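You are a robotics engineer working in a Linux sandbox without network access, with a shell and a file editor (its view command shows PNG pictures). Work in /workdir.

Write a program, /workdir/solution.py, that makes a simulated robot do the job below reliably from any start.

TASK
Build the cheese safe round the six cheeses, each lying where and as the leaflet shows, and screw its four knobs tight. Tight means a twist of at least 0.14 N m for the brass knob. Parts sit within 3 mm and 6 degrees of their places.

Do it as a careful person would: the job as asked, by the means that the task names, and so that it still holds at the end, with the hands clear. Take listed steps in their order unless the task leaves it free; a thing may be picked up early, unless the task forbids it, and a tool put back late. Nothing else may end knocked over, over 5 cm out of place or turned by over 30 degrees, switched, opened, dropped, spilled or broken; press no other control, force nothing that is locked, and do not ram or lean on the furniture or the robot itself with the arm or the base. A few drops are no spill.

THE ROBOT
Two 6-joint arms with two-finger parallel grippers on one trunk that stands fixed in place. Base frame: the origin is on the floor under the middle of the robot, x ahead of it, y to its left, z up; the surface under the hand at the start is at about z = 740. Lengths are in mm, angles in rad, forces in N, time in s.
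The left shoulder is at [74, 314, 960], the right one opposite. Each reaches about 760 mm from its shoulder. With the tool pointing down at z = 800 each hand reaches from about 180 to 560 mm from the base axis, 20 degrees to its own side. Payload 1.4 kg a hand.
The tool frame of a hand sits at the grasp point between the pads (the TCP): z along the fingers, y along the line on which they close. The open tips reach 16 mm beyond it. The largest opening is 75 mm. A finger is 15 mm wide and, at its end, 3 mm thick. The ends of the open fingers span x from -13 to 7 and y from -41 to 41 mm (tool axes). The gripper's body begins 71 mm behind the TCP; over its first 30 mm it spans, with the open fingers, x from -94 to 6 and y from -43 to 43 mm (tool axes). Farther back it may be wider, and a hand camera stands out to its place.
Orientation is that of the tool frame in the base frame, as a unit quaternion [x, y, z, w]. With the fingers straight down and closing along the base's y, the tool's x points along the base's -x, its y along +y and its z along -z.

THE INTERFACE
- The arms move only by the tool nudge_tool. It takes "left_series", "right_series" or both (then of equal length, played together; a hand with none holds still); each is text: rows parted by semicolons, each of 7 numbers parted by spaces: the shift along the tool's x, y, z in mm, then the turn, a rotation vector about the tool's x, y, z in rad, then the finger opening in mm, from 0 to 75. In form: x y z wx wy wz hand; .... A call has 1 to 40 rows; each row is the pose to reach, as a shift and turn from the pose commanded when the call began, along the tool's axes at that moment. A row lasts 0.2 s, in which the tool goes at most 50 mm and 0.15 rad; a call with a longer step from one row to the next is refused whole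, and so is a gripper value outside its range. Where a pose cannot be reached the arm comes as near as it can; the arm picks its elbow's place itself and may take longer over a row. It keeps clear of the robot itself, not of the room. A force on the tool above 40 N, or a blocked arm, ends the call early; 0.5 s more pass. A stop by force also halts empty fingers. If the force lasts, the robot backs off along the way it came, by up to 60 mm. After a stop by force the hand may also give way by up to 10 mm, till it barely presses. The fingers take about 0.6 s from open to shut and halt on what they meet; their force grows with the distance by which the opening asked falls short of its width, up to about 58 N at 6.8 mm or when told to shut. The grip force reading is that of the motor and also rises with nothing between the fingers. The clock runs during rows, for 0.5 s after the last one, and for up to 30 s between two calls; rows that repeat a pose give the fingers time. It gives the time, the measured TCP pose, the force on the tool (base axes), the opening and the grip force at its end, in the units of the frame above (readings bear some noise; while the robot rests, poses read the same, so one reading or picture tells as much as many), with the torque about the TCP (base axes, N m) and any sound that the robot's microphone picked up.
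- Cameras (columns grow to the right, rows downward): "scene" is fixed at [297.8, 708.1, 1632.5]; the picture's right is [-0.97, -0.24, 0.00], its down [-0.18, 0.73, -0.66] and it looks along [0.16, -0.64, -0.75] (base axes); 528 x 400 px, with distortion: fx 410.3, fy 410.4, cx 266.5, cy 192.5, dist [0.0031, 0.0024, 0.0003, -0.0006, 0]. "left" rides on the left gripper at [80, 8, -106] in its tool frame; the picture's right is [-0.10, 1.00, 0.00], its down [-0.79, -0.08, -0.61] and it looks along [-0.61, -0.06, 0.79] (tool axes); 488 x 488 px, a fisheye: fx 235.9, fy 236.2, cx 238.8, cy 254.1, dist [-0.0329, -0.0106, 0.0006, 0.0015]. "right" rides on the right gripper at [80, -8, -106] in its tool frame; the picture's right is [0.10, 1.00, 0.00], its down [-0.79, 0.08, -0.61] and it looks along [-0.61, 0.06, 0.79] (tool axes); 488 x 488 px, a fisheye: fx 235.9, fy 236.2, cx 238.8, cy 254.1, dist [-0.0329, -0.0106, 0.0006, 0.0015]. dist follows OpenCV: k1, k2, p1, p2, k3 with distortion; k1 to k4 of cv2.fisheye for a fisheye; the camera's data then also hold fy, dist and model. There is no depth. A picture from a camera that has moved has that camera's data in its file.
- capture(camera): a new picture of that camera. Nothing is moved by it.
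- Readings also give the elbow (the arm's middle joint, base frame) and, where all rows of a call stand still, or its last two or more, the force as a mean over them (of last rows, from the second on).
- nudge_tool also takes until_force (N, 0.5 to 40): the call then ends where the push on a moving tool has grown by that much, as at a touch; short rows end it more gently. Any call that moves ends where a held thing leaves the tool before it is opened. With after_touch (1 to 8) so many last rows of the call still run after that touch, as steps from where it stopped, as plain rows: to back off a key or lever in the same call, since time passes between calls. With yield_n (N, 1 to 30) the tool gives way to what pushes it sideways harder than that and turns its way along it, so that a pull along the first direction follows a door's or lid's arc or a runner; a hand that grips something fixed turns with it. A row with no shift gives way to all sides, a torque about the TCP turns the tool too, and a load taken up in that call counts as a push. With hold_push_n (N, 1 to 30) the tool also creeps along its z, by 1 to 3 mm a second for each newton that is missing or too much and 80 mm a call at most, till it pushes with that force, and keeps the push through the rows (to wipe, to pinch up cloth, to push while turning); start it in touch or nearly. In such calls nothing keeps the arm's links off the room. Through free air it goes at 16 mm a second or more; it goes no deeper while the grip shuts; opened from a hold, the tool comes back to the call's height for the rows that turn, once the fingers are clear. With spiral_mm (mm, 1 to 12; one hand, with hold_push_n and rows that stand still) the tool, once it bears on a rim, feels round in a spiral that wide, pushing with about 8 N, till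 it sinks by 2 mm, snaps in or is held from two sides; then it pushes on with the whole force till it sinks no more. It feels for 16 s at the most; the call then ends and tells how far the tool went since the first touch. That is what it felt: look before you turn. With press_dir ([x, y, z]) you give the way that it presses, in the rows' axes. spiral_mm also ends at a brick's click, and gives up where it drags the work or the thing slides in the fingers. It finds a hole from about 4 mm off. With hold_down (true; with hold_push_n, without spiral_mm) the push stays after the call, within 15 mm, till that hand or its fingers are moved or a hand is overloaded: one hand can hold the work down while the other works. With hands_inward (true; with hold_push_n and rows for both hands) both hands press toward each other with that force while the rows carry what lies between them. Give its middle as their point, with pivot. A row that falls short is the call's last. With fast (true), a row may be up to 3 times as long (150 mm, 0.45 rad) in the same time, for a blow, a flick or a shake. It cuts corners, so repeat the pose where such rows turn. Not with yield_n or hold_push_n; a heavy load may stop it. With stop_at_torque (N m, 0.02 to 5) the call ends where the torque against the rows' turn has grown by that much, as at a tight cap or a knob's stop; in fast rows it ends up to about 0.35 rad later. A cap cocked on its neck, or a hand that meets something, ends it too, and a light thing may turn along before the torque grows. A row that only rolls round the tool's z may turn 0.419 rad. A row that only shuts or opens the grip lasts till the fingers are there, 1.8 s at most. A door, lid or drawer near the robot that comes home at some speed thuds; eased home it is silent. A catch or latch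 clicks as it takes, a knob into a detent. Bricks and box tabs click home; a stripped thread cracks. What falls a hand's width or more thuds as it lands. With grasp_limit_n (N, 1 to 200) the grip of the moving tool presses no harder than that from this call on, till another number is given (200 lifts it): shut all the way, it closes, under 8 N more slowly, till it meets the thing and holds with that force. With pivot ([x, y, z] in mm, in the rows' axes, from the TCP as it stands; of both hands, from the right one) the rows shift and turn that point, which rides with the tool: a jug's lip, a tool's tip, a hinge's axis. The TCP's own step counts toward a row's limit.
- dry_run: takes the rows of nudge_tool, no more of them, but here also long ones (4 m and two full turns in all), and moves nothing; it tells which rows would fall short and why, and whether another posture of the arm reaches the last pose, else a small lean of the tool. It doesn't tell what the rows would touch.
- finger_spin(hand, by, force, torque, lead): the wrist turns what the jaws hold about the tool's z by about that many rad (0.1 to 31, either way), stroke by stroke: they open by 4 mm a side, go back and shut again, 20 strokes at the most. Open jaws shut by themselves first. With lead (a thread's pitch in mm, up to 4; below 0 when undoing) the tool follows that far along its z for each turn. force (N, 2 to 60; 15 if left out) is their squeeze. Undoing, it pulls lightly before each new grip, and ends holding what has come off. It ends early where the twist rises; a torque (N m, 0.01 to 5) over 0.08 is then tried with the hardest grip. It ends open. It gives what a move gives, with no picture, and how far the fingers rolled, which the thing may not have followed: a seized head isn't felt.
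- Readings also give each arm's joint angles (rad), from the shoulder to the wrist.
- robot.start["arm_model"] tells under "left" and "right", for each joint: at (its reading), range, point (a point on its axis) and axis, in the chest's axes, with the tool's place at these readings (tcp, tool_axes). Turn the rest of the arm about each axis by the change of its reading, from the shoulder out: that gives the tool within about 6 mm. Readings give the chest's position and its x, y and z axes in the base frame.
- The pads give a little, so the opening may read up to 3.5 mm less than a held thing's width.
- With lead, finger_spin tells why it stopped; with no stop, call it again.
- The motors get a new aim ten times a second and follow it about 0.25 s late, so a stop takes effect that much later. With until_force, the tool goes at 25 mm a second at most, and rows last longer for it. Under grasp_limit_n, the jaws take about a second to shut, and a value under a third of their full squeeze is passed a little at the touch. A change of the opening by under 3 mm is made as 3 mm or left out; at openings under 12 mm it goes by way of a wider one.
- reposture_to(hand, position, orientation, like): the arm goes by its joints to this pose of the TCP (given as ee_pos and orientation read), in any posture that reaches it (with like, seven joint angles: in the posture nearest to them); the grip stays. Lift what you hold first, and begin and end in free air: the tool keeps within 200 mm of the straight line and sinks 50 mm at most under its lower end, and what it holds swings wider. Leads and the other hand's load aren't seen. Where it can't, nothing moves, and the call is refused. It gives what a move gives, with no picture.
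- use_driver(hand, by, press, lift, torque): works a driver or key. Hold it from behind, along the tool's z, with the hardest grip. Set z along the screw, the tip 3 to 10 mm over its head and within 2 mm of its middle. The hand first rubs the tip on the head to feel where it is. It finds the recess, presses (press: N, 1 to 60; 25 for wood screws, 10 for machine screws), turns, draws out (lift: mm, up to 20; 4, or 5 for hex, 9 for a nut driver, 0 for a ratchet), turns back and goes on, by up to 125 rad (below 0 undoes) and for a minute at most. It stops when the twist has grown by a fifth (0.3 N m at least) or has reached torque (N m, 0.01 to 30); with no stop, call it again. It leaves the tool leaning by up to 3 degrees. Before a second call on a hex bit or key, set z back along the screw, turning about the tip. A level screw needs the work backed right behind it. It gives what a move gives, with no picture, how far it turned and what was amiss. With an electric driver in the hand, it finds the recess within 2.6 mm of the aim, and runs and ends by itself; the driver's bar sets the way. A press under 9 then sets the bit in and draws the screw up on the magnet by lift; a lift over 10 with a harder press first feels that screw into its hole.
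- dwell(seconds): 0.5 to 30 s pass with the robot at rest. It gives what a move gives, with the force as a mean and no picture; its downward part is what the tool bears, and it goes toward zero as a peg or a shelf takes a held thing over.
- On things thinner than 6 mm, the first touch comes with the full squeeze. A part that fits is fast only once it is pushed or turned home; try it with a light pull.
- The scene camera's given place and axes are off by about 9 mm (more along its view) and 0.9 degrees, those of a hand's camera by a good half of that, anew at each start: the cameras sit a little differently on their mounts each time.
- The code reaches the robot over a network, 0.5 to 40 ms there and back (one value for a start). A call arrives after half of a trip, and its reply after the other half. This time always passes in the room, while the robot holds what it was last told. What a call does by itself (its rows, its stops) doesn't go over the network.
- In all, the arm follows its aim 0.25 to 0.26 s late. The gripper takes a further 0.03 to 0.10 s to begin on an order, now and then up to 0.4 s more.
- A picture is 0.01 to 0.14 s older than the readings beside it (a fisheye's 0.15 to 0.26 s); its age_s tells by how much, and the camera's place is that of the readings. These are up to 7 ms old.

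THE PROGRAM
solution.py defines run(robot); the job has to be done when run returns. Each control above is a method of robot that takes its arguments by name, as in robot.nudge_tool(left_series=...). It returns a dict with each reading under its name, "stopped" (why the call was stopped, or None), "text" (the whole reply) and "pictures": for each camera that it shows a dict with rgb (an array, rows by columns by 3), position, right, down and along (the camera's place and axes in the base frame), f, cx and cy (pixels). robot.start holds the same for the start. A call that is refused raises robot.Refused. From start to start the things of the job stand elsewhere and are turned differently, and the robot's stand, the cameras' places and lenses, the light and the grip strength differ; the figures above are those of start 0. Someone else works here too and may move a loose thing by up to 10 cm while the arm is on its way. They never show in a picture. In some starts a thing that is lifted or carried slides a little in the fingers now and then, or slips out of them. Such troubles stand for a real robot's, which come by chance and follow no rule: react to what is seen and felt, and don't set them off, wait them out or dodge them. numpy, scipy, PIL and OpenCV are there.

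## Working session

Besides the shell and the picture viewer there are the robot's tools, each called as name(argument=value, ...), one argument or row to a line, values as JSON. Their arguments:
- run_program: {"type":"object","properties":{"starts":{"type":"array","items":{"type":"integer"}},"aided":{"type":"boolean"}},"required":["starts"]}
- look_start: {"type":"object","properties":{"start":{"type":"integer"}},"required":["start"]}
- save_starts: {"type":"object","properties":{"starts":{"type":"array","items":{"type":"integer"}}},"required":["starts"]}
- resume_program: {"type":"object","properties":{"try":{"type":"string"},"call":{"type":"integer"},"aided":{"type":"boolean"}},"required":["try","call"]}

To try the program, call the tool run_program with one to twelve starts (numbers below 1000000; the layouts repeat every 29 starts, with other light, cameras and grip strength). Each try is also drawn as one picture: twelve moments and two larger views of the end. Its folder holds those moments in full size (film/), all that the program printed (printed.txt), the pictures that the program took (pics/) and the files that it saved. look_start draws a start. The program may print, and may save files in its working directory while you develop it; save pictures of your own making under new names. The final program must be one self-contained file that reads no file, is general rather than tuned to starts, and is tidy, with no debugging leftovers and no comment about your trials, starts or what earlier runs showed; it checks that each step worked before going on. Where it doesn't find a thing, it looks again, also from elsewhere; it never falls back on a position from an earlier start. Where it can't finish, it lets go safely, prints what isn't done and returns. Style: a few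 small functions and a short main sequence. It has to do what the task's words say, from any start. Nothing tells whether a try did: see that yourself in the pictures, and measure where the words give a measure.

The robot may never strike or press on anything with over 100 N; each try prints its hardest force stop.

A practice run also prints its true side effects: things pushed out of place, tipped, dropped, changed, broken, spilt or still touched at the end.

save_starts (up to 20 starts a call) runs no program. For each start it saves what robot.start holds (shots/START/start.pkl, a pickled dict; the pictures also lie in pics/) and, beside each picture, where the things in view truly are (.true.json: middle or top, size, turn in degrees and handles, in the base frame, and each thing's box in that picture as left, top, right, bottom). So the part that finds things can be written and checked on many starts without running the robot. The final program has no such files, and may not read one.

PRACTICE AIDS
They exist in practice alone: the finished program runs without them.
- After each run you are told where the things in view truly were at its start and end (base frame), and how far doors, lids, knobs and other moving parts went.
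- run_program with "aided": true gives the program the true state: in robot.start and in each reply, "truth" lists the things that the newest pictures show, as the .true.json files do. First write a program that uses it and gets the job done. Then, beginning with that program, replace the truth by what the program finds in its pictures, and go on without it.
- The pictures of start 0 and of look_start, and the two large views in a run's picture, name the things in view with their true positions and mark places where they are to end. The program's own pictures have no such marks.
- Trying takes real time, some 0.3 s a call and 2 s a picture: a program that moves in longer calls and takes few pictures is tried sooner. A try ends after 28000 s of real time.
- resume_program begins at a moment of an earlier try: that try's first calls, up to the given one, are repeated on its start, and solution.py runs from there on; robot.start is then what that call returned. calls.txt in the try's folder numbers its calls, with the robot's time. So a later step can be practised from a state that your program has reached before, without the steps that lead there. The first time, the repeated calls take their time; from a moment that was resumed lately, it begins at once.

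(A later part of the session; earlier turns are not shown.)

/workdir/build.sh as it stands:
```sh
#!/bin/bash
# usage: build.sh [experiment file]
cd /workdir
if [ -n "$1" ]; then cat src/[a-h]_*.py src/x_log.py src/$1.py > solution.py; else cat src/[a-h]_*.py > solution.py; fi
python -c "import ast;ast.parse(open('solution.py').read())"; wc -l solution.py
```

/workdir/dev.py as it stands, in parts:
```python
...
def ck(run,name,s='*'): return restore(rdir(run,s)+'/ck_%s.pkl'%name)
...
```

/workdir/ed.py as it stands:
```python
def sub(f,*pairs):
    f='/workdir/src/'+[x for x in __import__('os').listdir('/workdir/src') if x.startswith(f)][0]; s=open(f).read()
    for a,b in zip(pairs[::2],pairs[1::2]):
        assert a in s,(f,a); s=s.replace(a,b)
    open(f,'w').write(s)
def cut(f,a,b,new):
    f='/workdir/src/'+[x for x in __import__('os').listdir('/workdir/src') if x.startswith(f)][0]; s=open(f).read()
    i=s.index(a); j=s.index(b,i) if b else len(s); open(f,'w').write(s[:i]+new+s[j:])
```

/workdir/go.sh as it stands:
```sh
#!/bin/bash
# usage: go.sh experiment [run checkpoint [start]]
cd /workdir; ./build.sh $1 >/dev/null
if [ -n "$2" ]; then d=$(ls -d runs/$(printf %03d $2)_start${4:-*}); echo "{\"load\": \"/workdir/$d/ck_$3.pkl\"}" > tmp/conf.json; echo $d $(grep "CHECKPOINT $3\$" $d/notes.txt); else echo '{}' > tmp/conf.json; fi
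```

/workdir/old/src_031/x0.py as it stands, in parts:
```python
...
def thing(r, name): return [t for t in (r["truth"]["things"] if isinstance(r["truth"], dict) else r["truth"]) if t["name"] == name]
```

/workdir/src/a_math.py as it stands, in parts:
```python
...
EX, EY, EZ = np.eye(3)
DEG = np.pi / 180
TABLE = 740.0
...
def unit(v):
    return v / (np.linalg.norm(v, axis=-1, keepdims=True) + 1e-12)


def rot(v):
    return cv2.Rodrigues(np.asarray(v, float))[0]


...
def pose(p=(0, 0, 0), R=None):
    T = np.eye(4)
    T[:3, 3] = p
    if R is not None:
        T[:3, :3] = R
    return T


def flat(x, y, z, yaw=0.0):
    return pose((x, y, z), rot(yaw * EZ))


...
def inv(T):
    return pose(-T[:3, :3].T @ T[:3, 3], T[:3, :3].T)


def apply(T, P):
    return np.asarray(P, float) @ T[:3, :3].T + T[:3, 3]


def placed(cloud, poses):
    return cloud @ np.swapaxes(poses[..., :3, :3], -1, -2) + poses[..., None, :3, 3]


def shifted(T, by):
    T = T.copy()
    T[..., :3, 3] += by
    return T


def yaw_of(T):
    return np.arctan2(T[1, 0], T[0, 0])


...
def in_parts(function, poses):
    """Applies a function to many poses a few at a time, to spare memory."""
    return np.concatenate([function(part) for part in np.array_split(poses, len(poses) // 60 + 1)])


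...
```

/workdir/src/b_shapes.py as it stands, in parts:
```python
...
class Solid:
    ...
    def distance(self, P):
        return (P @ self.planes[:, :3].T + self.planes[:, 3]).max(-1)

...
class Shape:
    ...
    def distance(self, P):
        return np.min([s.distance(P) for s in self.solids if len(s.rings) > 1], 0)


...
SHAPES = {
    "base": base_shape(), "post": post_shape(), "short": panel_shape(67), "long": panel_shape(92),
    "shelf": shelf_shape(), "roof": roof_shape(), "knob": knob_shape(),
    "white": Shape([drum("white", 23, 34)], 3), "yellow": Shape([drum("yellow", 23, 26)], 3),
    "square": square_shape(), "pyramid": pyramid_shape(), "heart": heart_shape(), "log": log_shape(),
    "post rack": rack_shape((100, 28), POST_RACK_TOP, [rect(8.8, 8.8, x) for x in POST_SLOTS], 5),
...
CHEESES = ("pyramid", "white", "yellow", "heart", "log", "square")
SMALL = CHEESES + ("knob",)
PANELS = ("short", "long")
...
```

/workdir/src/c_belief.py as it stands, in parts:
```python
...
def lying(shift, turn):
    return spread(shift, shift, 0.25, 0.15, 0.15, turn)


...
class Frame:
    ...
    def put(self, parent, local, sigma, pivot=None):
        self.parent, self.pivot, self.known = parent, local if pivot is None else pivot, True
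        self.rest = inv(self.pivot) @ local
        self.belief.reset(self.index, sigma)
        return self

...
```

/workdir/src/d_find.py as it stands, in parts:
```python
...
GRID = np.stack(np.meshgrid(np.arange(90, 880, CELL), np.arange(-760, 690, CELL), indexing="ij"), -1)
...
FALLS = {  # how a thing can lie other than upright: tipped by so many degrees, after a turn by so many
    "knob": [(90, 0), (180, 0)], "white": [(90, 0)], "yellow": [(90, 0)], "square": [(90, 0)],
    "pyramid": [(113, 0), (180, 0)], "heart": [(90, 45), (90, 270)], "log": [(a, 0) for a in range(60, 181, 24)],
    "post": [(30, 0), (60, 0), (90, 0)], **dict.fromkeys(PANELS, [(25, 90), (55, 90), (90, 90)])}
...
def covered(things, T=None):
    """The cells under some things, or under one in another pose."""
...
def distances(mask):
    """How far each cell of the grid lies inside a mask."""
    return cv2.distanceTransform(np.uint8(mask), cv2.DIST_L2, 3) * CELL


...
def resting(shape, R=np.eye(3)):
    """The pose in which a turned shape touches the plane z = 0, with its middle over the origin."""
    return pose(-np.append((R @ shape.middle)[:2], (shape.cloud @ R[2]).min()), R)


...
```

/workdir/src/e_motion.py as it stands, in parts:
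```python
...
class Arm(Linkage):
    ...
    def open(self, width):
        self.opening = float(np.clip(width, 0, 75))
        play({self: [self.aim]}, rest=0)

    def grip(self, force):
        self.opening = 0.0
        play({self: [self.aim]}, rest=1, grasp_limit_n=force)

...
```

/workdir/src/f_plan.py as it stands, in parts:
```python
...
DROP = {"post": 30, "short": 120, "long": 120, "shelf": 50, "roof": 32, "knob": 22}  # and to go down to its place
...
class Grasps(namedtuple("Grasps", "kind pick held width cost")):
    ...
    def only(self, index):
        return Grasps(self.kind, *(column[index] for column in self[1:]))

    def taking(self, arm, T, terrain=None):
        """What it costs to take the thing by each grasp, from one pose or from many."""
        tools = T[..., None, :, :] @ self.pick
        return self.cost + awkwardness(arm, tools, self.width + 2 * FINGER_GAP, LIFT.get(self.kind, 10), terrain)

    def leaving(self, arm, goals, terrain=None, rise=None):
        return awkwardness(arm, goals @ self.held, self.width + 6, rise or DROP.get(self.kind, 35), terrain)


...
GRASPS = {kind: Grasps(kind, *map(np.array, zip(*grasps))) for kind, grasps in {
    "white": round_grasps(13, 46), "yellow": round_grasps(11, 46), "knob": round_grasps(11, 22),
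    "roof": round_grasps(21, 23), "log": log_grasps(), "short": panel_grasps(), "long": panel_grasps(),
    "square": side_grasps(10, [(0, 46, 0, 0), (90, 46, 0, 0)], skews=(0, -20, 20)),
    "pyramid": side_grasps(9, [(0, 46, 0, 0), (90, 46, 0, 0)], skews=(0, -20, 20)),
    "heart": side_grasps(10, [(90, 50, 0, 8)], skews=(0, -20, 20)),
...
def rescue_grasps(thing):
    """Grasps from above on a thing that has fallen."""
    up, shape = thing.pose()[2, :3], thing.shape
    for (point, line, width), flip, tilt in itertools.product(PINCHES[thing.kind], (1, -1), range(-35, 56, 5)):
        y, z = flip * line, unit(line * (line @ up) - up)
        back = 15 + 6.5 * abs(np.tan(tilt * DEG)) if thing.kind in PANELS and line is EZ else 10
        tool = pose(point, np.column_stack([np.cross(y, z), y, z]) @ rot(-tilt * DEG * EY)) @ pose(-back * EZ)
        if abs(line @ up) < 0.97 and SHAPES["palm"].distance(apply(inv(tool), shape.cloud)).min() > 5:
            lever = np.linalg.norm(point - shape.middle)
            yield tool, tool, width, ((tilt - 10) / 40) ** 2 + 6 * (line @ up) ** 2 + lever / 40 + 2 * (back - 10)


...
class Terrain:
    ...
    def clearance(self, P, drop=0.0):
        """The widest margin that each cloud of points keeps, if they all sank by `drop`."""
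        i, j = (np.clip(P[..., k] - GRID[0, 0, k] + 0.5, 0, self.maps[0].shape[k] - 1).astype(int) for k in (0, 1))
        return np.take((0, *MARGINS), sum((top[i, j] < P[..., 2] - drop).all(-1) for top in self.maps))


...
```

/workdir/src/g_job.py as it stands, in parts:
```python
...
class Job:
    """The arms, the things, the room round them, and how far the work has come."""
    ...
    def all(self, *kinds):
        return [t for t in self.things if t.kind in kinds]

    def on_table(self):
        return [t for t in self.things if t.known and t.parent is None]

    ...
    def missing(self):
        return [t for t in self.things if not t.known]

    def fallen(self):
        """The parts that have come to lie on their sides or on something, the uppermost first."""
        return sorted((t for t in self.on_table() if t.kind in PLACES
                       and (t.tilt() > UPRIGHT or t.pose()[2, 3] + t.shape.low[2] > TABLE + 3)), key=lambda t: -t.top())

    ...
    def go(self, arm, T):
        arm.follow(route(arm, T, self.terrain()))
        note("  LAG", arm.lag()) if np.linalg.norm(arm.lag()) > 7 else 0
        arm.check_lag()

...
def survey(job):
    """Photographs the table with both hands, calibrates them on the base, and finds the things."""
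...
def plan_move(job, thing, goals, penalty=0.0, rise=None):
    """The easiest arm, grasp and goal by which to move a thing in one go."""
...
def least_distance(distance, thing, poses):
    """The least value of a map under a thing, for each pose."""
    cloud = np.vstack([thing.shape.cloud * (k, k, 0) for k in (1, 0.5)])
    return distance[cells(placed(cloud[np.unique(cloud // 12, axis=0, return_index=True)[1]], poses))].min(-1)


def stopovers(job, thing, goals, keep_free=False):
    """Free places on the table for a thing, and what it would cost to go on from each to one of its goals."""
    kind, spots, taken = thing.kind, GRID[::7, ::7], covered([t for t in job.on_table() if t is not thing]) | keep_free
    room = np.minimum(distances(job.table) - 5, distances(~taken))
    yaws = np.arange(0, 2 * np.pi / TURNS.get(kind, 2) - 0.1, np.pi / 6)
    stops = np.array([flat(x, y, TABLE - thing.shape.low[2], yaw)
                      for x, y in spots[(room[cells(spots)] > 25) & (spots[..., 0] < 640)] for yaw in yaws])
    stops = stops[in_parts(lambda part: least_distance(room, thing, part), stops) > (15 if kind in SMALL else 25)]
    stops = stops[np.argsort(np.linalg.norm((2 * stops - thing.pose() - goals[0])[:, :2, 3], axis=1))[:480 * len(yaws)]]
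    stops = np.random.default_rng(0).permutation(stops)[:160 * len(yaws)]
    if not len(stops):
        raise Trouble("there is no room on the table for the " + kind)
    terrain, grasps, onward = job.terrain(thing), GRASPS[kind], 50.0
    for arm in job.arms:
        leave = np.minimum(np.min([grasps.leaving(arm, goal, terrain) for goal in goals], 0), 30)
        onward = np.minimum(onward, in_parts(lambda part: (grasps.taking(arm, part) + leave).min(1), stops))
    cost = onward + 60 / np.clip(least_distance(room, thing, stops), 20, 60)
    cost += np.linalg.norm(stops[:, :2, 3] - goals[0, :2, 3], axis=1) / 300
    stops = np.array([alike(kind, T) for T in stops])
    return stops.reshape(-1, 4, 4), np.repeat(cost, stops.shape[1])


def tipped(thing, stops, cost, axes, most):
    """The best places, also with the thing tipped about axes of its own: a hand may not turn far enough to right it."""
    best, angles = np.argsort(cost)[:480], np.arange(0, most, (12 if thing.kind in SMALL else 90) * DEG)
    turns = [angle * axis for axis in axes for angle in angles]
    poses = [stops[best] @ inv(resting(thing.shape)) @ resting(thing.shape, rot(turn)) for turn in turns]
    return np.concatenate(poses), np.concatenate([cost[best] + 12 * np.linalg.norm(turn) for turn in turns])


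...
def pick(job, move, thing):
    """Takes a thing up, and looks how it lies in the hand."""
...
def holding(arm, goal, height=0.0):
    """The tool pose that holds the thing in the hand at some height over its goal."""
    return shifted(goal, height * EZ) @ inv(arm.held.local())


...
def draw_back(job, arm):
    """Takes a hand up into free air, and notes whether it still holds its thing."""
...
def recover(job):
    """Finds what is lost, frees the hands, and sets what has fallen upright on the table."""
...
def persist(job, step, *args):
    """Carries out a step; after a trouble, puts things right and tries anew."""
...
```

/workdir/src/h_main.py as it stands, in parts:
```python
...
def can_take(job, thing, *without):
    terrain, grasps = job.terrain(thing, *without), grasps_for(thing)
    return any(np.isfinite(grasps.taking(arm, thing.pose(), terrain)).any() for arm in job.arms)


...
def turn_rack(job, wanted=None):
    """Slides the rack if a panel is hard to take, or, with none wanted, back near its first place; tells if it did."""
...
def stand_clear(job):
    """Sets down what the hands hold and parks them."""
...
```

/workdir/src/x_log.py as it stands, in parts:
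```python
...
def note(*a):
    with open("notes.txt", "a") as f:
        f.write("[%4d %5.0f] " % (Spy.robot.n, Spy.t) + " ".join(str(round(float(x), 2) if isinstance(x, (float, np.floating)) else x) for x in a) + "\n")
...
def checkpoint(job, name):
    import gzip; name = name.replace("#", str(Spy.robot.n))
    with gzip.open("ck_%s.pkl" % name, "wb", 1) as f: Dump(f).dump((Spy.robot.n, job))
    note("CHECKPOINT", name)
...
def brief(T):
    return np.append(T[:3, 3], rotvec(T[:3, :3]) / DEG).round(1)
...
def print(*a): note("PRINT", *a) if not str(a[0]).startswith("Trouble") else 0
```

```bash
cd /workdir && export OMP_NUM_THREADS=1 && python - <<'EOF'
from ed import *
cut('g_', '    terrain, grasps, onward = job', '    cost += np.linalg.norm(stops[:, :2, 3] - goals', '''    cost = onward_cost(job, thing, stops, goals) + 60 / np.clip(least_distance(room, thing, stops), 20, 60)
''')
sub('g_', 'def stopovers(', '''def onward_cost(job, thing, stops, goals):
    """What it would cost to bring a thing from each of some places to one of its goals."""
    def cost(part):
        free = grasps.taking(arm, part) + leave
        best = np.argsort(free)[:, :4]
        return np.minimum(free.min(1) + 20, (grasps.only(best).taking(arm, part, terrain) + leave[best]).min(1))
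    terrain, grasps, least = job.terrain(thing), GRASPS[thing.kind], 60.0
    for arm in job.arms:
        leave = np.minimum(np.min([grasps.leaving(arm, goal, terrain) for goal in goals], 0), 30)
        least = np.minimum(least, in_parts(cost, stops))
    return least


def stopovers(''', '"""Free places on the table for a thing, and what it would cost to go on from each to one of its goals."""', '"""Free places on the table for a thing, and how ill each suits it on its way to one of its goals."""')
EOF
(python fake.py 42 3,6,21 > tmp/a.txt 2>&1 &) ; python fake.py 42 10,23,0 2>&1 | sed 's/\[.site.*PULL//' | cut -c1-400; sleep 5; cat tmp/a.txt | sed 's/\[.site.*PULL//' | cut -c1-400
```

```text
10 ok picks 30 sim 1569 cpu 89 MB 196  5 (np.int64(92), np.int64(100)) 5.3', 'site [400. -22. 740.   0.   0.  75.] 40.6 -> [400. -22. 740.   0.   0.  75.] 40.6 650'] ['56.5 11.3 [16.  0. 20.] r 89 -18', ' left 140 30.0', ' right 220 10.0', ' left 230 0.0', ' right 230 0.0', '2.4 2.4'] ['TROUBLE the white is out of reach']
23 ok picks 28 sim 1463 cpu 100 MB 196  5 (np.int64(91), np.int64(100)) 2.5', 'site [ 428. -148.  740.    0.    0.   90.] 54.1 -> [ 428. -148.  740.    0.    0.   90.] 54.1 638'] ['60.0 11.6 [ -3. -35.  20.] l -11 6', ' right 140 30.0', ' right 220 0.0', ' right 210 10.0', ' right 230 0.0', '2.5 2.5'] []
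0 ok picks 28 sim 1631 cpu 153 MB 196  5 (np.int64(4), np.int64(46)) 3.6', 'site [428. -22. 740.  -0.  -0. -90.] 61.5 -> [428. -22. 740.  -0.  -0. -90.] 61.5 664'] ['20.5 19.3 [29. 50. 60.] l -89 6', ' right 220 0.0', ' left 130 30.0', ' left 230 0.0', ' right 120 20.0', '57.2 6.7 [0. 0. 0.] l -11 6', '0.0 0.0'] []
3 ok picks 24 sim 1436 cpu 105 MB 195  4 (np.int64(92), np.int64(124)) 1.5', 'site [435.7 -57.9 740.    0.    0.   88.9] 66.2 -> [435.7 -57.9 740.    0.    0.   88.9] 66.2 1185'] ['65.0 20.7 [-16.   4.  60.] l -85 30', ' left 220 0.0', ' right 130 20.0', ' left 140 40.0', ' right 230 0.0', '57.2 6.2 [0. 0. 0.] l -7 12', '0.0 0.0'] []
6 ok picks 26 sim 1491 cpu 108 MB 196  4 (np.int64(123), np.int64(4)) 2.3', 'site [438.5 -50.9 740.    0.    0.   74.2] 61.1 -> [438.5 -50.9 740.    0.    0.   74.2] 61.1 978'] ['65.0 17.6 [-11. -33.  60.] l -85 30', ' left 110 40.0', ' right 230 0.0', ' left 230 0.0', ' right 220 10.0', '57.2 6.3 [0. 0. 0.] l -7 6', '0.0 0.0'] []
21 ok picks 23 sim 1411 cpu 92 MB 197  5 (np.int64(124), np.int64(36)) 1.4', 'site [ 400. -130.  740.    0.    0.   -0.] 48.4 -> [ 400. -130.  740.    0.    0.   -0.] 48.4 1036'] ['65.0 22.1 [  1. -57. -30.] l -75 -30', ' right 240 0.0', ' right 210 10.0', ' right 140 30.0', ' right 230 0.0', '54.1 5.9 [0. 0. 0.] l 11 -12', '0.0 0.0'] []
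```

```bash
cd /workdir && export OMP_NUM_THREADS=1 && cat > tmp/t.py <<'EOF'
import sys; sys.path.insert(0,'/workdir')
from fake import *
import fake
def search(job,t):
    T=t.trail[-1]; a=np.arccos(T[2,2])/DEG
    t.put(None,flat(*T[:2,3],TABLE-t.shape.low[2],yaw_of(T)) if a<45 else T,lying(1,1))
dev.search=search
cases=[(k,f) for k in FALLS for f in FALLS[k] if k!='log' or f[0] in(60,156)]
rng=np.random.default_rng(int(sys.argv[1]))
for k,f in cases[int(sys.argv[1])::2]:
    job=ck(42,'based',21); LOG.clear(); t0=time.time()
    for a in job.arms: a.robot=R
    t=job.all(k)[0]; room=np.minimum(distances(job.table),distances(~covered(job.on_table())))
    P=GRID[(room>(90 if k not in SMALL else 50))&(GRID[...,0]<560)&(np.abs(GRID[...,1])<450)]; p=P[rng.integers(len(P))]
    t.put(None,flat(*p,TABLE,rng.uniform(0,6))@resting(t.shape,rot(f[0]*DEG*EY)@rot(f[1]*DEG*EZ)),lying(1,1))
    try: dev.persist(job,lambda j:0); res='ok'
    except Hopeless as e: res=str(e)
    print(k,f,res,round(time.time()-t0)); print('\n'.join('    '+l[:150] for l in LOG[:4]),flush=True)
EOF
(python tmp/t.py 0 > tmp/a.txt 2>&1 &) ; python tmp/t.py 1; sleep 15; cat tmp/a.txt
```

```text
knob (180, 0) ok 17
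    PICK knob 32.3 left tilt -20.0 w 22 [456. 380.] 180.0 -> [ 321.  -267.5  758.6   90.7   90.7  -52.4] 120.0 38.0
    PICK knob 17.3 right tilt 25.0 w 22 [ 321.  -267.1] 120.0 -> [ 489.  -307.5  749.2  -46.7   46.7   80.9] 60.0 -35.0
    PICK knob 4.7 right tilt -10.0 w 22 [ 489. -307.] 60.0 -> [ 510.  -277.   740.1    0.     0.     0. ] 0.3 50.0
yellow (90, 0) ok 6
    PICK yellow 17.6 left tilt 9.7 w 46 [456.6 421.1] 90.0 -> [573.  -15.3 755.   37.5  37.5 -84.2] 48.0 51.6
    PICK yellow 5.4 right tilt -0.0 w 46 [573.  -15.9] 48.0 -> [ 615. -193.  740.    0.    0.  -30.] 0.3 43.9
pyramid (113, 0) ok 3
    PICK pyramid 12.8 left tilt 50.0 w 46 [533.1 126.6] 113.0 -> [401.2 380.6 749.4  12.6  21.8 -59.1] 24.0 -39.0
heart (90, 45) ok 3
    PICK heart 9.6 left tilt 40.0 w 44 [558.9 400.2] 90.0 -> [447.6 434.6 743.2  -8.1  14.1 149.3] 12.0 -38.0
log (60, 0) ok 4
    PICK log 11.1 left tilt 9.8 w 32 [411.7 327.1] 60.0 -> [507.1 368.9 743.9 -12.6  21.8  59.1] 24.0 9.1
post (30, 0) ok 3
    PICK post 5.8 left tilt 15.0 w 26 [553.9 423.5] 30.0 -> [384. 353. 755.  -0.  -0. -90.] 0.3 -15.0
post (90, 0) ok 3
    PICK post 5.8 left tilt 25.0 w 26 [395.1 470.4] 90.0 -> [384. 353. 755.   0.   0. -60.] 0.3 -65.0
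short (55, 90) ok 8
    PICK knob 5.4 right tilt 40.0 w 22.0 [348.2 239.4] 0.0 -> [ 489.  -298.   740.1   -0.    -0.  -150. ] 0.3 40.0
    PICK short 16.9 left tilt -14.0 w 8 [419.1 377.9] 55.0 -> [384. 395. 740.   0.   0. 120.] 0.3 -25.0
long (25, 90) ok 2
    PICK long 7.6 left tilt 22.5 w 8 [524.6 411.8] 25.0 -> [405.  -4. 740.   0.   0.   0.] 0.3 25.0
long (90, 90) ok 3
    PICK long 17.1 left tilt -0.0 w 13 [448.3 342.7] 90.0 -> [ 552. -256.  740.    0.    0.   30.] 0.3 -0.0
knob (90, 0) ok 3
    PICK knob 13.4 left tilt 0.0 w 22 [531.5 384.1] 90.0 -> [462.4 356.2 746.2   9.4  35.2 -29. ] 36.0 54.0
white (90, 0) ok 3
    PICK white 13.1 left tilt -0.0 w 46 [475.5 369.9] 90.0 -> [543.3 295.  751.9   9.4  35.2 -29. ] 36.0 54.0
square (90, 0) ok 3
    PICK square 9.0 left tilt -25.0 w 46 [346. 431.] 90.0 -> [340.7 145.2 744.2   6.3  10.9 -59.8] 12.0 53.0
pyramid (180, 0) ok 7
    PICK pyramid 27.0 left tilt -30.0 w 46 [330. 425.] 180.0 -> [367.9  26.3 764.2  25.1  93.6 -22.6] 96.0 54.0
    PICK pyramid 11.3 right tilt -20.0 w 46 [367.8  26.3] 96.0 -> [ 608.4 -238.8  749.4   -6.3   23.4   29.6] 24.0 52.0
heart (90, 270) ok 7
    PICK heart 19.0 left tilt -10.0 w 50 [468.9 358.3] 90.0 -> [363.  384.4 759.3   0.  -90.  155.9] 60.0 -40.0
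    PICK heart 6.1 left tilt 25.0 w 50 [363. 384.] 60.0 -> [363. 374. 740.   0.   0. 180.] 0.3 -35.0
log (156, 0) ok 16
    PICK log 30.0 left tilt -4.6 w 32 [491.8 392.7] 156.0 -> [482.1 362.1 760.1 -55.8  96.7  40.6] 108.0 -4.6
    PICK log 21.3 left tilt 14.7 w 32 [482.  361.8] 108.0 -> [503.1 362.1 752.1 -37.5  65.   51.6] 72.0 13.7
    PICK log 13.9 left tilt 14.7 w 32 [503.3 362.4] 72.0 -> [505.8 366.7 745.7 -18.8  32.6  57.9] 36.0 13.7
post (60, 0) ok 3
    PICK post 5.8 left tilt 15.0 w 26 [473.8 444.8] 60.0 -> [384. 374. 755.   0.   0. -60.] 0.3 -45.0
short (25, 90) ok 3
    PICK short 22.0 left tilt 0.0 w 13 [523.2 415.6] 25.0 -> [ 531. -277.  740.    0.    0.   30.] 0.3 -0.0
short (90, 90) ok 3
    PICK short 16.8 left tilt -0.0 w 13 [397.1 387.2] 90.0 -> [ 531. -277.  740.    0.    0.   30.] 0.3 -0.0
long (55, 90) ok 3
    PICK long 11.8 left tilt 8.5 w 8 [545.5 451.8] 55.0 -> [405.  -4. 740.   0.   0.   0.] 0.3 15.0
```

```bash
cd /workdir && export OMP_NUM_THREADS=1 && python - <<'EOF'
from ed import *
sub('f_','''        y, z = flip * line, unit(line * (line @ up) - up)
        back = 15 + 6.5 * abs(np.tan(tilt * DEG)) if thing.kind in PANELS and line is EZ else 10
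''','''        y, z, by_edges = flip * line, unit(line * (line @ up) - up), thing.kind in PANELS and line is EZ
        back = 15 + 6.5 * abs(np.tan(tilt * DEG)) if by_edges else 10
''','''        if abs(line @ up) < 0.97 and SHAPES["palm"].distance(apply(inv(tool), shape.cloud)).min() > 5:
''','''        free = SHAPES["palm"].distance(apply(inv(tool), shape.cloud)).min() > 5
        if free and abs(line @ up) < (0.55 if by_edges else 0.92):
''')
cut('g_','    turns = [angle * axis','\n\n# -----','''    rests = [inv(resting(thing.shape)) @ resting(thing.shape, rot(angle * axis)) for axis in axes for angle in angles]
    poses = np.concatenate([stops[best] @ rest for rest in rests])
    tilt = np.arccos(np.clip(poses[:, 2, 2], -1, 1))
    top_ahead = 1 + poses[:, 0, 2]  # what stays on its side is easiest to right with its top toward the robot
    return poses, np.tile(cost[best], len(rests)) + 12 * tilt + 10 * (tilt > 0.8) * top_ahead
''')
EOF
cat > src/x3.py <<'EOF'
def experiment(robot, job):
    job = Job(robot); survey(job); checkpoint(job, "survey")
    job.site = flat(430, -50, TABLE, yaw_of(job.base.pose())); job.rack_home = job.rack.pose()
    rng = np.random.default_rng(int(abs(job.base.pose()[1, 3]) * 100))
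    def drop(job, kind):
        things = [t for t in job.all(kind) if can_take(job, t)]
        if not things and kind in PANELS:
            turn_rack(job, job.all(kind)[0]); recover(job); things = [t for t in job.all(kind) if can_take(job, t)]
        if not things: return note("EXP skip", kind)
        thing = things[0]; T = thing.pose()
        high = {"post": (20, 70), "short": (30, 140), "long": (30, 140), "knob": (30, 170), "roof": (40, 170), "shelf": (30, 80)}.get(kind, (30, 100))
        goals = []
        for n in range(200):
            G = shifted(T, (job.site - T)[:3, 3] * (1, 1, 0) * rng.uniform(0, 1) + rng.uniform(*high) * EZ) @ flat(0, 0, 0, rng.normal(0, 0.3 + n / 100))
            if kind in SMALL: G = shifted(G @ flat(0, 0, 0, rng.integers(4) * np.pi / 2) @ pose(R=rot((EY if rng.random() < .5 else EX) * (60 - n / 8) * DEG)), 20 * EZ)
            goals.append(G)
        goals = np.array(goals); ok = job.terrain(thing).clearance(placed(thing.shape.cloud, goals), 10) > 4
        move = plan_move(job, thing, goals[ok], 2.0 * np.arange(ok.sum()), 10)
        if move.arm is None: return note("EXP skip", kind)
        arm = pick(job, move, thing); job.go(arm, holding(arm, move.goal))
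        arm.open(arm.width + 12); arm.grip(20); note("EXP DROP", kind, brief(move.goal)); draw_back(job, arm)
    for kind in ["post", rng.choice(PANELS), rng.choice(CHEESES), "knob", rng.choice(["shelf", "roof", *CHEESES[:4]])]:
        try:
            persist(job, drop, str(kind)); persist(job, lambda job: 0); note("EXP OK", kind)
        except Hopeless as trouble:
            note("EXP NOT DONE", kind, trouble); checkpoint(job, "failed#")
            for arm in job.arms:
                if arm.held: return
                draw_back(job, arm)
            for t in job.missing() + job.fallen(): job.things.remove(t)
    stand_clear(job)
SPOTS = SPOTS[4:6]
EOF
./go.sh x3; cat > mon.sh <<'EOF'
while true; do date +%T; free -m | sed -n 2p; ps -eo rss,pcpu,args --sort=-rss | head -14 | cut -c1-90; sleep 60; done
EOF
nohup bash mon.sh > tmp/mon.txt 2>&1 &
cat /sys/fs/cgroup/memory.max 2>/dev/null; free -m
```

```text
               total        used        free      shared  buff/cache   available
Mem:            3984         337        3557          13         319        3647
Swap:              0           0           0
```

run_program(
  starts=[1,2,4,7,8,9,11,12,14,15],
  aided=true,
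)

```text
start 1: the program ran to its end; ended at 837 s after 310 calls; force stops 0; side effects: safe knob is still touched; picture: runs/043_start1/film.png
truly, at the start (base frame, mm): marble base middle [575.0, -81.0, 752.0], turned -179.0 degrees; grooved post middle [405.0, 282.0, 820.0], turned 105.0 degrees; grooved post middle [419.0, 234.0, 820.0], turned 105.0 degrees; grooved post middle [432.0, 186.0, 820.0], turned 105.0 degrees; grooved post middle [445.0, 138.0, 820.0], turned 105.0 degrees; short gauze panel middle [591.0, 199.0, 800.0], turned -93.0 degrees; short gauze panel middle [629.0, 197.0, 800.0], turned -93.0 degrees; long gauze panel middle [667.0, 195.0, 800.0], turned -93.0 degrees; long gauze panel middle [705.0, 193.0, 800.0], turned -93.0 degrees; slatted shelf middle [356.0, -467.0, 768.0], turned 93.0 degrees; wooden roof middle [540.0, -345.0, 758.0], turned -96.0 degrees; round white cheese middle [384.0, -103.0, 757.0], turned 70.0 degrees; pyramid cheese middle [285.0, -211.0, 759.0], turned 158.0 degrees; round yellow cheese middle [272.0, -326.0, 753.0], turned 0.0 degrees; heart cheese middle [394.0, -295.0, 752.0], turned 76.0 degrees; log cheese middle [393.0, -206.0, 754.0], turned 165.0 degrees
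truly, at the end (base frame, mm): marble base middle [575.0, -81.0, 752.0], turned -179.0 degrees; grooved post middle [406.0, 283.0, 820.0], turned 105.0 degrees; grooved post middle [419.0, 235.0, 820.0], turned 105.0 degrees; grooved post middle [432.0, 186.0, 820.0], turned 105.0 degrees; grooved post middle [301.0, -133.0, 814.0], turned -90.0 degrees; short gauze panel middle [561.0, 176.0, 800.0], turned -71.0 degrees; short gauze panel middle [594.0, 195.0, 800.0], turned -72.0 degrees; long gauze panel middle [511.0, 95.0, 767.0], turned -63.0 degrees; long gauze panel middle [667.0, 219.0, 800.0], turned -71.0 degrees; slatted shelf middle [356.0, -467.0, 768.0], turned 93.0 degrees; wooden roof middle [540.0, -345.0, 758.0], turned -96.0 degrees; round white cheese middle [384.0, -103.0, 757.0], turned 70.0 degrees; pyramid cheese middle [288.0, -212.0, 759.0], turned 158.0 degrees; round yellow cheese middle [361.0, -182.0, 753.0], turned -103.0 degrees; heart cheese middle [394.0, -295.0, 752.0], turned 76.0 degrees; log cheese middle [395.0, -206.0, 754.0], turned 163.0 degrees

start 2: the program ran to its end; ended at 1379 s after 441 calls; force stops 0; side effects: none; picture: runs/043_start2/film.png
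truly, at the start (base frame, mm): marble base middle [487.0, -132.0, 752.0], turned -86.0 degrees; grooved post middle [359.0, 326.0, 820.0], turned 80.0 degrees; grooved post middle [351.0, 277.0, 820.0], turned 80.0 degrees; grooved post middle [342.0, 228.0, 820.0], turned 80.0 degrees; grooved post middle [333.0, 179.0, 820.0], turned 80.0 degrees; short gauze panel middle [456.0, 126.0, 800.0], turned -73.0 degrees; short gauze panel middle [492.0, 137.0, 800.0], turned -73.0 degrees; long gauze panel middle [529.0, 148.0, 800.0], turned -73.0 degrees; long gauze panel middle [565.0, 159.0, 800.0], turned -73.0 degrees; slatted shelf middle [302.0, -459.0, 768.0], turned -94.0 degrees; wooden roof middle [490.0, -430.0, 758.0], turned -88.0 degrees; round white cheese middle [309.0, 16.0, 757.0], turned -102.0 degrees; pyramid cheese middle [335.0, -152.0, 759.0], turned -4.0 degrees; round yellow cheese middle [291.0, -65.0, 753.0], turned 67.0 degrees; heart cheese middle [336.0, -297.0, 752.0], turned 168.0 degrees; log cheese middle [241.0, 391.0, 754.0], turned -128.0 degrees
truly, at the end (base frame, mm): marble base middle [487.0, -132.0, 752.0], turned -86.0 degrees; grooved post middle [469.0, -636.0, 814.0], turned 30.0 degrees; short gauze panel middle [484.0, 68.0, 769.0], turned -37.0 degrees; long gauze panel middle [547.0, 174.0, 800.0], turned -64.0 degrees; long gauze panel middle [581.0, 190.0, 800.0], turned -64.0 degrees; slatted shelf middle [322.0, -404.0, 768.0], turned -99.0 degrees; wooden roof middle [490.0, -430.0, 758.0], turned -88.0 degrees; round white cheese middle [309.0, 16.0, 757.0], turned -102.0 degrees; pyramid cheese middle [336.0, -151.0, 759.0], turned -4.0 degrees; round yellow cheese middle [291.0, -65.0, 753.0], turned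 67.0 degrees; heart cheese middle [336.0, -297.0, 752.0], turned 168.0 degrees; square cheese middle [283.0, -234.0, 752.0], turned 0.0 degrees; brass knob middle [264.0, 168.0, 751.0], turned 27.0 degrees; brass knob middle [519.0, 349.0, 751.0], turned -49.0 degrees; brass knob middle [268.0, 84.0, 751.0], turned 87.0 degrees; post holder middle [346.0, 252.0, 751.0], turned -100.0 degrees

start 4: the program ran to its end; ended at 932 s after 324 calls; force stops 0; side effects: none; picture: runs/043_start4/film.png
truly, at the start (base frame, mm): marble base middle [536.0, -66.0, 752.0], turned -101.0 degrees; grooved post middle [313.0, 281.0, 820.0], turned 94.0 degrees; grooved post middle [317.0, 231.0, 820.0], turned 94.0 degrees; grooved post middle [321.0, 181.0, 820.0], turned 94.0 degrees; grooved post middle [324.0, 131.0, 820.0], turned 94.0 degrees; short gauze panel middle [427.0, 208.0, 800.0], turned -88.0 degrees; short gauze panel middle [465.0, 209.0, 800.0], turned -88.0 degrees; long gauze panel middle [503.0, 211.0, 800.0], turned -88.0 degrees; long gauze panel middle [541.0, 212.0, 800.0], turned -88.0 degrees; slatted shelf middle [271.0, -498.0, 768.0], turned -85.0 degrees; wooden roof middle [469.0, -409.0, 758.0], turned 102.0 degrees; round white cheese middle [226.0, -122.0, 757.0], turned 34.0 degrees; pyramid cheese middle [304.0, -183.0, 759.0], turned -97.0 degrees; round yellow cheese middle [232.0, -304.0, 753.0], turned -138.0 degrees; heart cheese middle [230.0, 48.0, 752.0], turned 86.0 degrees; log cheese middle [448.0, 419.0, 754.0], turned -39.0 degrees
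truly, at the end (base frame, mm): marble base middle [536.0, -66.0, 752.0], turned -101.0 degrees; grooved post middle [313.0, 281.0, 820.0], turned 94.0 degrees; grooved post middle [317.0, 231.0, 820.0], turned 94.0 degrees; grooved post middle [321.0, 181.0, 820.0], turned 94.0 degrees; grooved post middle [408.0, -236.0, 814.0], turned -90.0 degrees; short gauze panel middle [427.0, 208.0, 800.0], turned -88.0 degrees; short gauze panel middle [466.0, 209.0, 800.0], turned -88.0 degrees; long gauze panel middle [596.0, 26.0, 768.0], turned -169.0 degrees; long gauze panel middle [541.0, 212.0, 800.0], turned -88.0 degrees; slatted shelf middle [283.0, -507.0, 768.0], turned -90.0 degrees; wooden roof middle [469.0, -409.0, 758.0], turned 102.0 degrees; round white cheese middle [226.0, -122.0, 757.0], turned 34.0 degrees; pyramid cheese middle [304.0, -183.0, 759.0], turned -97.0 degrees; round yellow cheese middle [232.0, -304.0, 753.0], turned -138.0 degrees; heart cheese middle [410.0, -634.0, 752.0], turned -149.0 degrees; log cheese middle [448.0, 419.0, 754.0], turned -39.0 degrees

start 7: the program ran to its end; ended at 464 s after 164 calls; force stops 0; side effects: cheese log is still touched; picture: runs/043_start7/film.png
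truly, at the start (base frame, mm): marble base middle [636.0, -79.0, 752.0], turned 167.0 degrees; grooved post middle [413.0, 292.0, 820.0], turned 96.0 degrees; grooved post middle [418.0, 243.0, 820.0], turned 96.0 degrees; grooved post middle [423.0, 193.0, 820.0], turned 96.0 degrees; grooved post middle [428.0, 143.0, 820.0], turned 96.0 degrees; short gauze panel middle [647.0, 159.0, 800.0], turned -73.0 degrees; short gauze panel middle [683.0, 170.0, 800.0], turned -73.0 degrees; long gauze panel middle [720.0, 182.0, 800.0], turned -73.0 degrees; long gauze panel middle [756.0, 193.0, 800.0], turned -73.0 degrees; slatted shelf middle [397.0, -473.0, 768.0], turned -77.0 degrees; wooden roof middle [595.0, -425.0, 758.0], turned -94.0 degrees; round white cheese middle [336.0, 207.0, 757.0], turned -56.0 degrees; pyramid cheese middle [443.0, -190.0, 759.0], turned -162.0 degrees; round yellow cheese middle [297.0, -139.0, 753.0], turned 31.0 degrees; heart cheese middle [335.0, -230.0, 752.0], turned 165.0 degrees; log cheese middle [424.0, 56.0, 754.0], turned -133.0 degrees
truly, at the end (base frame, mm): marble base middle [636.0, -79.0, 752.0], turned 167.0 degrees; grooved post middle [413.0, 292.0, 820.0], turned 96.0 degrees; grooved post middle [418.0, 243.0, 820.0], turned 96.0 degrees; grooved post middle [423.0, 193.0, 820.0], turned 96.0 degrees; grooved post middle [536.0, -235.0, 814.0], turned 90.0 degrees; short gauze panel middle [505.0, -42.0, 794.0], turned -97.0 degrees; short gauze panel middle [684.0, 170.0, 800.0], turned -73.0 degrees; long gauze panel middle [720.0, 182.0, 800.0], turned -73.0 degrees; long gauze panel middle [756.0, 193.0, 800.0], turned -73.0 degrees; slatted shelf middle [397.0, -473.0, 768.0], turned -77.0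 degrees; wooden roof middle [595.0, -425.0, 758.0], turned -94.0 degrees; round white cheese middle [336.0, 207.0, 757.0], turned -56.0 degrees; pyramid cheese middle [443.0, -190.0, 759.0], turned -162.0 degrees; round yellow cheese middle [297.0, -139.0, 753.0], turned 31.0 degrees; heart cheese middle [335.0, -230.0, 752.0], turned 165.0 degrees; log cheese middle [410.0, 25.0, 806.0], turned -126.0 degrees

start 8: the program ran to its end; ended at 720 s after 239 calls; force stops 0; side effects: none; picture: runs/043_start8/film.png
truly, at the start (base frame, mm): marble base middle [489.0, -76.0, 752.0], turned -89.0 degrees; grooved post middle [318.0, 302.0, 820.0], turned 99.0 degrees; grooved post middle [326.0, 252.0, 820.0], turned 99.0 degrees; grooved post middle [334.0, 203.0, 820.0], turned 99.0 degrees; grooved post middle [342.0, 154.0, 820.0], turned 99.0 degrees; short gauze panel middle [448.0, 201.0, 800.0], turned -103.0 degrees; short gauze panel middle [485.0, 192.0, 800.0], turned -103.0 degrees; long gauze panel middle [522.0, 184.0, 800.0], turned -103.0 degrees; long gauze panel middle [559.0, 175.0, 800.0], turned -103.0 degrees; slatted shelf middle [271.0, -467.0, 768.0], turned -82.0 degrees; wooden roof middle [465.0, -390.0, 758.0], turned -81.0 degrees; round white cheese middle [236.0, -65.0, 757.0], turned 138.0 degrees; pyramid cheese middle [346.0, -184.0, 759.0], turned -124.0 degrees; round yellow cheese middle [264.0, -206.0, 753.0], turned -42.0 degrees; heart cheese middle [233.0, -318.0, 752.0], turned -71.0 degrees; log cheese middle [268.0, 57.0, 754.0], turned -128.0 degrees
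truly, at the end (base frame, mm): marble base middle [489.0, -76.0, 752.0], turned -89.0 degrees; grooved post middle [318.0, 302.0, 820.0], turned 99.0 degrees; grooved post middle [326.0, 252.0, 820.0], turned 99.0 degrees; grooved post middle [334.0, 203.0, 820.0], turned 99.0 degrees; grooved post middle [388.0, 124.0, 753.0], turned -175.0 degrees; short gauze panel middle [448.0, 201.0, 800.0], turned -103.0 degrees; short gauze panel middle [481.0, 193.0, 800.0], turned -103.0 degrees; long gauze panel middle [499.0, 156.0, 813.0], turned -121.0 degrees; long gauze panel middle [559.0, 175.0, 800.0], turned -103.0 degrees; slatted shelf middle [271.0, -467.0, 768.0], turned -82.0 degrees; wooden roof middle [465.0, -390.0, 758.0], turned -81.0 degrees; round white cheese middle [427.0, -614.0, 757.0], turned 139.0 degrees; pyramid cheese middle [346.0, -184.0, 759.0], turned -124.0 degrees; round yellow cheese middle [264.0, -206.0, 753.0], turned -42.0 degrees; heart cheese middle [233.0, -318.0, 752.0], turned -71.0 degrees; log cheese middle [268.0, 57.0, 754.0], turned -128.0 degrees

start 9: the program ran to its end; ended at 655 s after 264 calls; force stops 0; side effects: cheese log is still touched; picture: runs/043_start9/film.png
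truly, at the start (base frame, mm): marble base middle [549.0, -197.0, 752.0], turned -90.0 degrees; grooved post middle [475.0, 151.0, 820.0], turned 93.0 degrees; grooved post middle [478.0, 101.0, 820.0], turned 93.0 degrees; grooved post middle [480.0, 51.0, 820.0], turned 93.0 degrees; grooved post middle [483.0, 1.0, 820.0], turned 93.0 degrees; short gauze panel middle [598.0, 104.0, 800.0], turned -93.0 degrees; short gauze panel middle [636.0, 103.0, 800.0], turned -93.0 degrees; long gauze panel middle [674.0, 101.0, 800.0], turned -93.0 degrees; long gauze panel middle [712.0, 99.0, 800.0], turned -93.0 degrees; slatted shelf middle [411.0, -508.0, 768.0], turned -105.0 degrees; wooden roof middle [602.0, -458.0, 758.0], turned -93.0 degrees; round white cheese middle [731.0, -90.0, 757.0], turned 62.0 degrees; pyramid cheese middle [329.0, -118.0, 759.0], turned -72.0 degrees; round yellow cheese middle [335.0, -256.0, 753.0], turned 132.0 degrees; heart cheese middle [408.0, -252.0, 752.0], turned -85.0 degrees; log cheese middle [356.0, 46.0, 754.0], turned -93.0 degrees
truly, at the end (base frame, mm): marble base middle [549.0, -197.0, 752.0], turned -90.0 degrees; grooved post middle [475.0, 151.0, 820.0], turned 97.0 degrees; grooved post middle [478.0, 101.0, 820.0], turned 93.0 degrees; grooved post middle [481.0, 51.0, 820.0], turned 93.0 degrees; grooved post middle [367.0, 331.0, 814.0], turned 120.0 degrees; short gauze panel middle [567.0, 143.0, 800.0], turned -65.0 degrees; short gauze panel middle [601.0, 159.0, 800.0], turned -65.0 degrees; long gauze panel middle [468.0, 303.0, 794.0], turned 30.0 degrees; long gauze panel middle [670.0, 191.0, 800.0], turned -65.0 degrees; slatted shelf middle [411.0, -508.0, 768.0], turned -105.0 degrees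; wooden roof middle [602.0, -458.0, 758.0], turned -93.0 degrees; round white cheese middle [731.0, -90.0, 757.0], turned 62.0 degrees; pyramid cheese middle [329.0, -118.0, 759.0], turned -72.0 degrees; round yellow cheese middle [335.0, -256.0, 753.0], turned 132.0 degrees; heart cheese middle [408.0, -252.0, 752.0], turned -85.0 degrees; log cheese middle [362.0, 33.0, 784.0], turned 60.0 degrees

start 11: the program ran to its end; ended at 908 s after 285 calls; force stops 0; side effects: none; picture: runs/043_start11/film.png
truly, at the start (base frame, mm): marble base middle [551.0, -46.0, 752.0], turned -90.0 degrees; grooved post middle [347.0, 387.0, 820.0], turned 102.0 degrees; grooved post middle [357.0, 338.0, 820.0], turned 102.0 degrees; grooved post middle [367.0, 289.0, 820.0], turned 102.0 degrees; grooved post middle [377.0, 240.0, 820.0], turned 102.0 degrees; short gauze panel middle [460.0, 313.0, 800.0], turned -88.0 degrees; short gauze panel middle [498.0, 314.0, 800.0], turned -88.0 degrees; long gauze panel middle [536.0, 315.0, 800.0], turned -88.0 degrees; long gauze panel middle [574.0, 316.0, 800.0], turned -88.0 degrees; slatted shelf middle [322.0, -365.0, 768.0], turned -85.0 degrees; wooden roof middle [540.0, -310.0, 758.0], turned 1.0 degrees; round white cheese middle [688.0, 140.0, 757.0], turned 98.0 degrees; pyramid cheese middle [388.0, 168.0, 759.0], turned -173.0 degrees; round yellow cheese middle [379.0, 52.0, 753.0], turned 154.0 degrees; heart cheese middle [389.0, -173.0, 752.0], turned 18.0 degrees; log cheese middle [261.0, 405.0, 754.0], turned -153.0 degrees
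truly, at the end (base frame, mm): marble base middle [551.0, -46.0, 752.0], turned -90.0 degrees; grooved post middle [347.0, 387.0, 820.0], turned 102.0 degrees; grooved post middle [357.0, 338.0, 820.0], turned 102.0 degrees; grooved post middle [364.0, 301.0, 822.0], turned 102.0 degrees; grooved post middle [426.0, -571.0, 814.0], turned 30.0 degrees; short gauze panel middle [379.0, -4.0, 760.0], turned -110.0 degrees; short gauze panel middle [498.0, 314.0, 800.0], turned -88.0 degrees; long gauze panel middle [536.0, 315.0, 800.0], turned -88.0 degrees; long gauze panel middle [574.0, 316.0, 800.0], turned -88.0 degrees; slatted shelf middle [322.0, -365.0, 768.0], turned -85.0 degrees; wooden roof middle [540.0, -310.0, 758.0], turned 1.0 degrees; round white cheese middle [688.0, 140.0, 757.0], turned 98.0 degrees; pyramid cheese middle [389.0, 150.0, 759.0], turned -177.0 degrees; round yellow cheese middle [392.0, 57.0, 753.0], turned 153.0 degrees; heart cheese middle [389.0, -173.0, 752.0], turned 18.0 degrees; log cheese middle [261.0, 405.0, 754.0], turned -153.0 degrees

start 12: the program ran to its end; ended at 704 s after 263 calls; force stops 0; side effects: none; picture: runs/043_start12/film.png
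truly, at the start (base frame, mm): marble base middle [700.0, -56.0, 752.0], turned 15.0 degrees; grooved post middle [422.0, 317.0, 820.0], turned 64.0 degrees; grooved post middle [401.0, 272.0, 820.0], turned 64.0 degrees; grooved post middle [379.0, 227.0, 820.0], turned 64.0 degrees; grooved post middle [357.0, 182.0, 820.0], turned 64.0 degrees; short gauze panel middle [535.0, 201.0, 800.0], turned -88.0 degrees; short gauze panel middle [573.0, 202.0, 800.0], turned -88.0 degrees; long gauze panel middle [611.0, 204.0, 800.0], turned -88.0 degrees; long gauze panel middle [649.0, 205.0, 800.0], turned -88.0 degrees; slatted shelf middle [395.0, -497.0, 768.0], turned -105.0 degrees; wooden roof middle [607.0, -416.0, 758.0], turned -86.0 degrees; round white cheese middle [432.0, -81.0, 757.0], turned 89.0 degrees; pyramid cheese middle [489.0, -172.0, 759.0], turned 131.0 degrees; round yellow cheese middle [357.0, -50.0, 753.0], turned -90.0 degrees; heart cheese middle [368.0, -342.0, 752.0], turned -79.0 degrees; log cheese middle [397.0, -170.0, 754.0], turned 103.0 degrees
truly, at the end (base frame, mm): marble base middle [700.0, -56.0, 752.0], turned 15.0 degrees; grooved post middle [426.0, 328.0, 820.0], turned 63.0 degrees; grooved post middle [403.0, 284.0, 820.0], turned 63.0 degrees; grooved post middle [380.0, 239.0, 820.0], turned 63.0 degrees; grooved post middle [431.0, -258.0, 814.0], turned 120.0 degrees; short gauze panel middle [410.0, 123.0, 794.0], turned 30.0 degrees; short gauze panel middle [577.0, 202.0, 800.0], turned -88.0 degrees; long gauze panel middle [611.0, 204.0, 800.0], turned -88.0 degrees; long gauze panel middle [649.0, 205.0, 800.0], turned -88.0 degrees; slatted shelf middle [395.0, -497.0, 768.0], turned -105.0 degrees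; wooden roof middle [607.0, -416.0, 758.0], turned -86.0 degrees; round white cheese middle [403.0, -31.0, 757.0], turned 30.0 degrees; pyramid cheese middle [489.0, -172.0, 759.0], turned 131.0 degrees; round yellow cheese middle [357.0, -50.0, 753.0], turned -90.0 degrees; heart cheese middle [368.0, -342.0, 752.0], turned -79.0 degrees; log cheese middle [397.0, -170.0, 754.0], turned 103.0 degrees

start 14: the program ran to its end; ended at 852 s after 288 calls; force stops 0; side effects: none; picture: runs/043_start14/film.png
truly, at the start (base frame, mm): marble base middle [599.0, -31.0, 752.0], turned -101.0 degrees; grooved post middle [298.0, 289.0, 820.0], turned 85.0 degrees; grooved post middle [294.0, 239.0, 820.0], turned 85.0 degrees; grooved post middle [290.0, 189.0, 820.0], turned 85.0 degrees; grooved post middle [286.0, 139.0, 820.0], turned 85.0 degrees; short gauze panel middle [409.0, 248.0, 800.0], turned -96.0 degrees; short gauze panel middle [447.0, 244.0, 800.0], turned -96.0 degrees; long gauze panel middle [485.0, 239.0, 800.0], turned -96.0 degrees; long gauze panel middle [523.0, 235.0, 800.0], turned -96.0 degrees; slatted shelf middle [248.0, -358.0, 768.0], turned -89.0 degrees; wooden roof middle [435.0, -424.0, 758.0], turned 81.0 degrees; round white cheese middle [277.0, -212.0, 757.0], turned 110.0 degrees; pyramid cheese middle [359.0, -240.0, 759.0], turned -110.0 degrees; round yellow cheese middle [419.0, 27.0, 753.0], turned 61.0 degrees; heart cheese middle [302.0, -126.0, 752.0], turned -40.0 degrees; log cheese middle [186.0, 32.0, 754.0], turned -125.0 degrees
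truly, at the end (base frame, mm): marble base middle [599.0, -31.0, 752.0], turned -101.0 degrees; grooved post middle [298.0, 289.0, 820.0], turned 85.0 degrees; grooved post middle [294.0, 239.0, 820.0], turned 85.0 degrees; grooved post middle [290.0, 189.0, 820.0], turned 85.0 degrees; grooved post middle [286.0, 139.0, 820.0], turned 85.0 degrees; short gauze panel middle [409.0, 248.0, 800.0], turned -96.0 degrees; short gauze panel middle [444.0, 244.0, 800.0], turned -96.0 degrees; long gauze panel middle [500.0, 209.0, 810.0], turned -95.0 degrees; long gauze panel middle [527.0, 235.0, 800.0], turned -96.0 degrees; slatted shelf middle [248.0, -358.0, 768.0], turned -89.0 degrees; wooden roof middle [435.0, -424.0, 758.0], turned 81.0 degrees; round white cheese middle [277.0, -212.0, 757.0], turned 110.0 degrees; pyramid cheese middle [468.0, -187.0, 759.0], turned 94.0 degrees; round yellow cheese middle [419.0, 27.0, 753.0], turned 61.0 degrees; heart cheese middle [302.0, -126.0, 752.0], turned -40.0 degrees; log cheese middle [186.0, 32.0, 754.0], turned -125.0 degrees

start 15: the program ran to its end; ended at 1373 s after 446 calls; force stops 0; side effects: none; picture: runs/043_start15/film.png
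truly, at the start (base frame, mm): marble base middle [527.0, -139.0, 752.0], turned -90.0 degrees; grooved post middle [397.0, 299.0, 820.0], turned 96.0 degrees; grooved post middle [403.0, 249.0, 820.0], turned 96.0 degrees; grooved post middle [409.0, 200.0, 820.0], turned 96.0 degrees; grooved post middle [414.0, 150.0, 820.0], turned 96.0 degrees; short gauze panel middle [544.0, 116.0, 800.0], turned -69.0 degrees; short gauze panel middle [579.0, 129.0, 800.0], turned -69.0 degrees; long gauze panel middle [615.0, 143.0, 800.0], turned -69.0 degrees; long gauze panel middle [650.0, 156.0, 800.0], turned -69.0 degrees; slatted shelf middle [338.0, -484.0, 768.0], turned -93.0 degrees; wooden roof middle [544.0, -431.0, 758.0], turned -100.0 degrees; round white cheese middle [355.0, -101.0, 757.0], turned -132.0 degrees; pyramid cheese middle [279.0, -209.0, 759.0], turned -78.0 degrees; round yellow cheese middle [366.0, -254.0, 753.0], turned 18.0 degrees; heart cheese middle [314.0, -337.0, 752.0], turned 59.0 degrees; log cheese middle [308.0, 172.0, 754.0], turned -135.0 degrees
truly, at the end (base frame, mm): marble base middle [527.0, -139.0, 752.0], turned -90.0 degrees; grooved post middle [367.0, -93.0, 814.0], turned 120.0 degrees; grooved post middle [403.0, 249.0, 820.0], turned 98.0 degrees; grooved post middle [409.0, 199.0, 820.0], turned 96.0 degrees; grooved post middle [259.0, -132.0, 753.0], turned -136.0 degrees; short gauze panel middle [544.0, 116.0, 800.0], turned -69.0 degrees; short gauze panel middle [579.0, 129.0, 800.0], turned -69.0 degrees; long gauze panel middle [499.0, -1.0, 764.0], turned -72.0 degrees; long gauze panel middle [650.0, 156.0, 800.0], turned -69.0 degrees; slatted shelf middle [338.0, -484.0, 768.0], turned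 -93.0 degrees; wooden roof middle [544.0, -431.0, 758.0], turned -100.0 degrees; round white cheese middle [451.0, 413.0, 757.0], turned -176.0 degrees; pyramid cheese middle [279.0, -211.0, 759.0], turned -79.0 degrees; round yellow cheese middle [365.0, -256.0, 753.0], turned 18.0 degrees; heart cheese middle [374.0, -195.0, 752.0], turned 42.0 degrees; log cheese middle [308.0, 172.0, 754.0], turned -135.0 degrees
```

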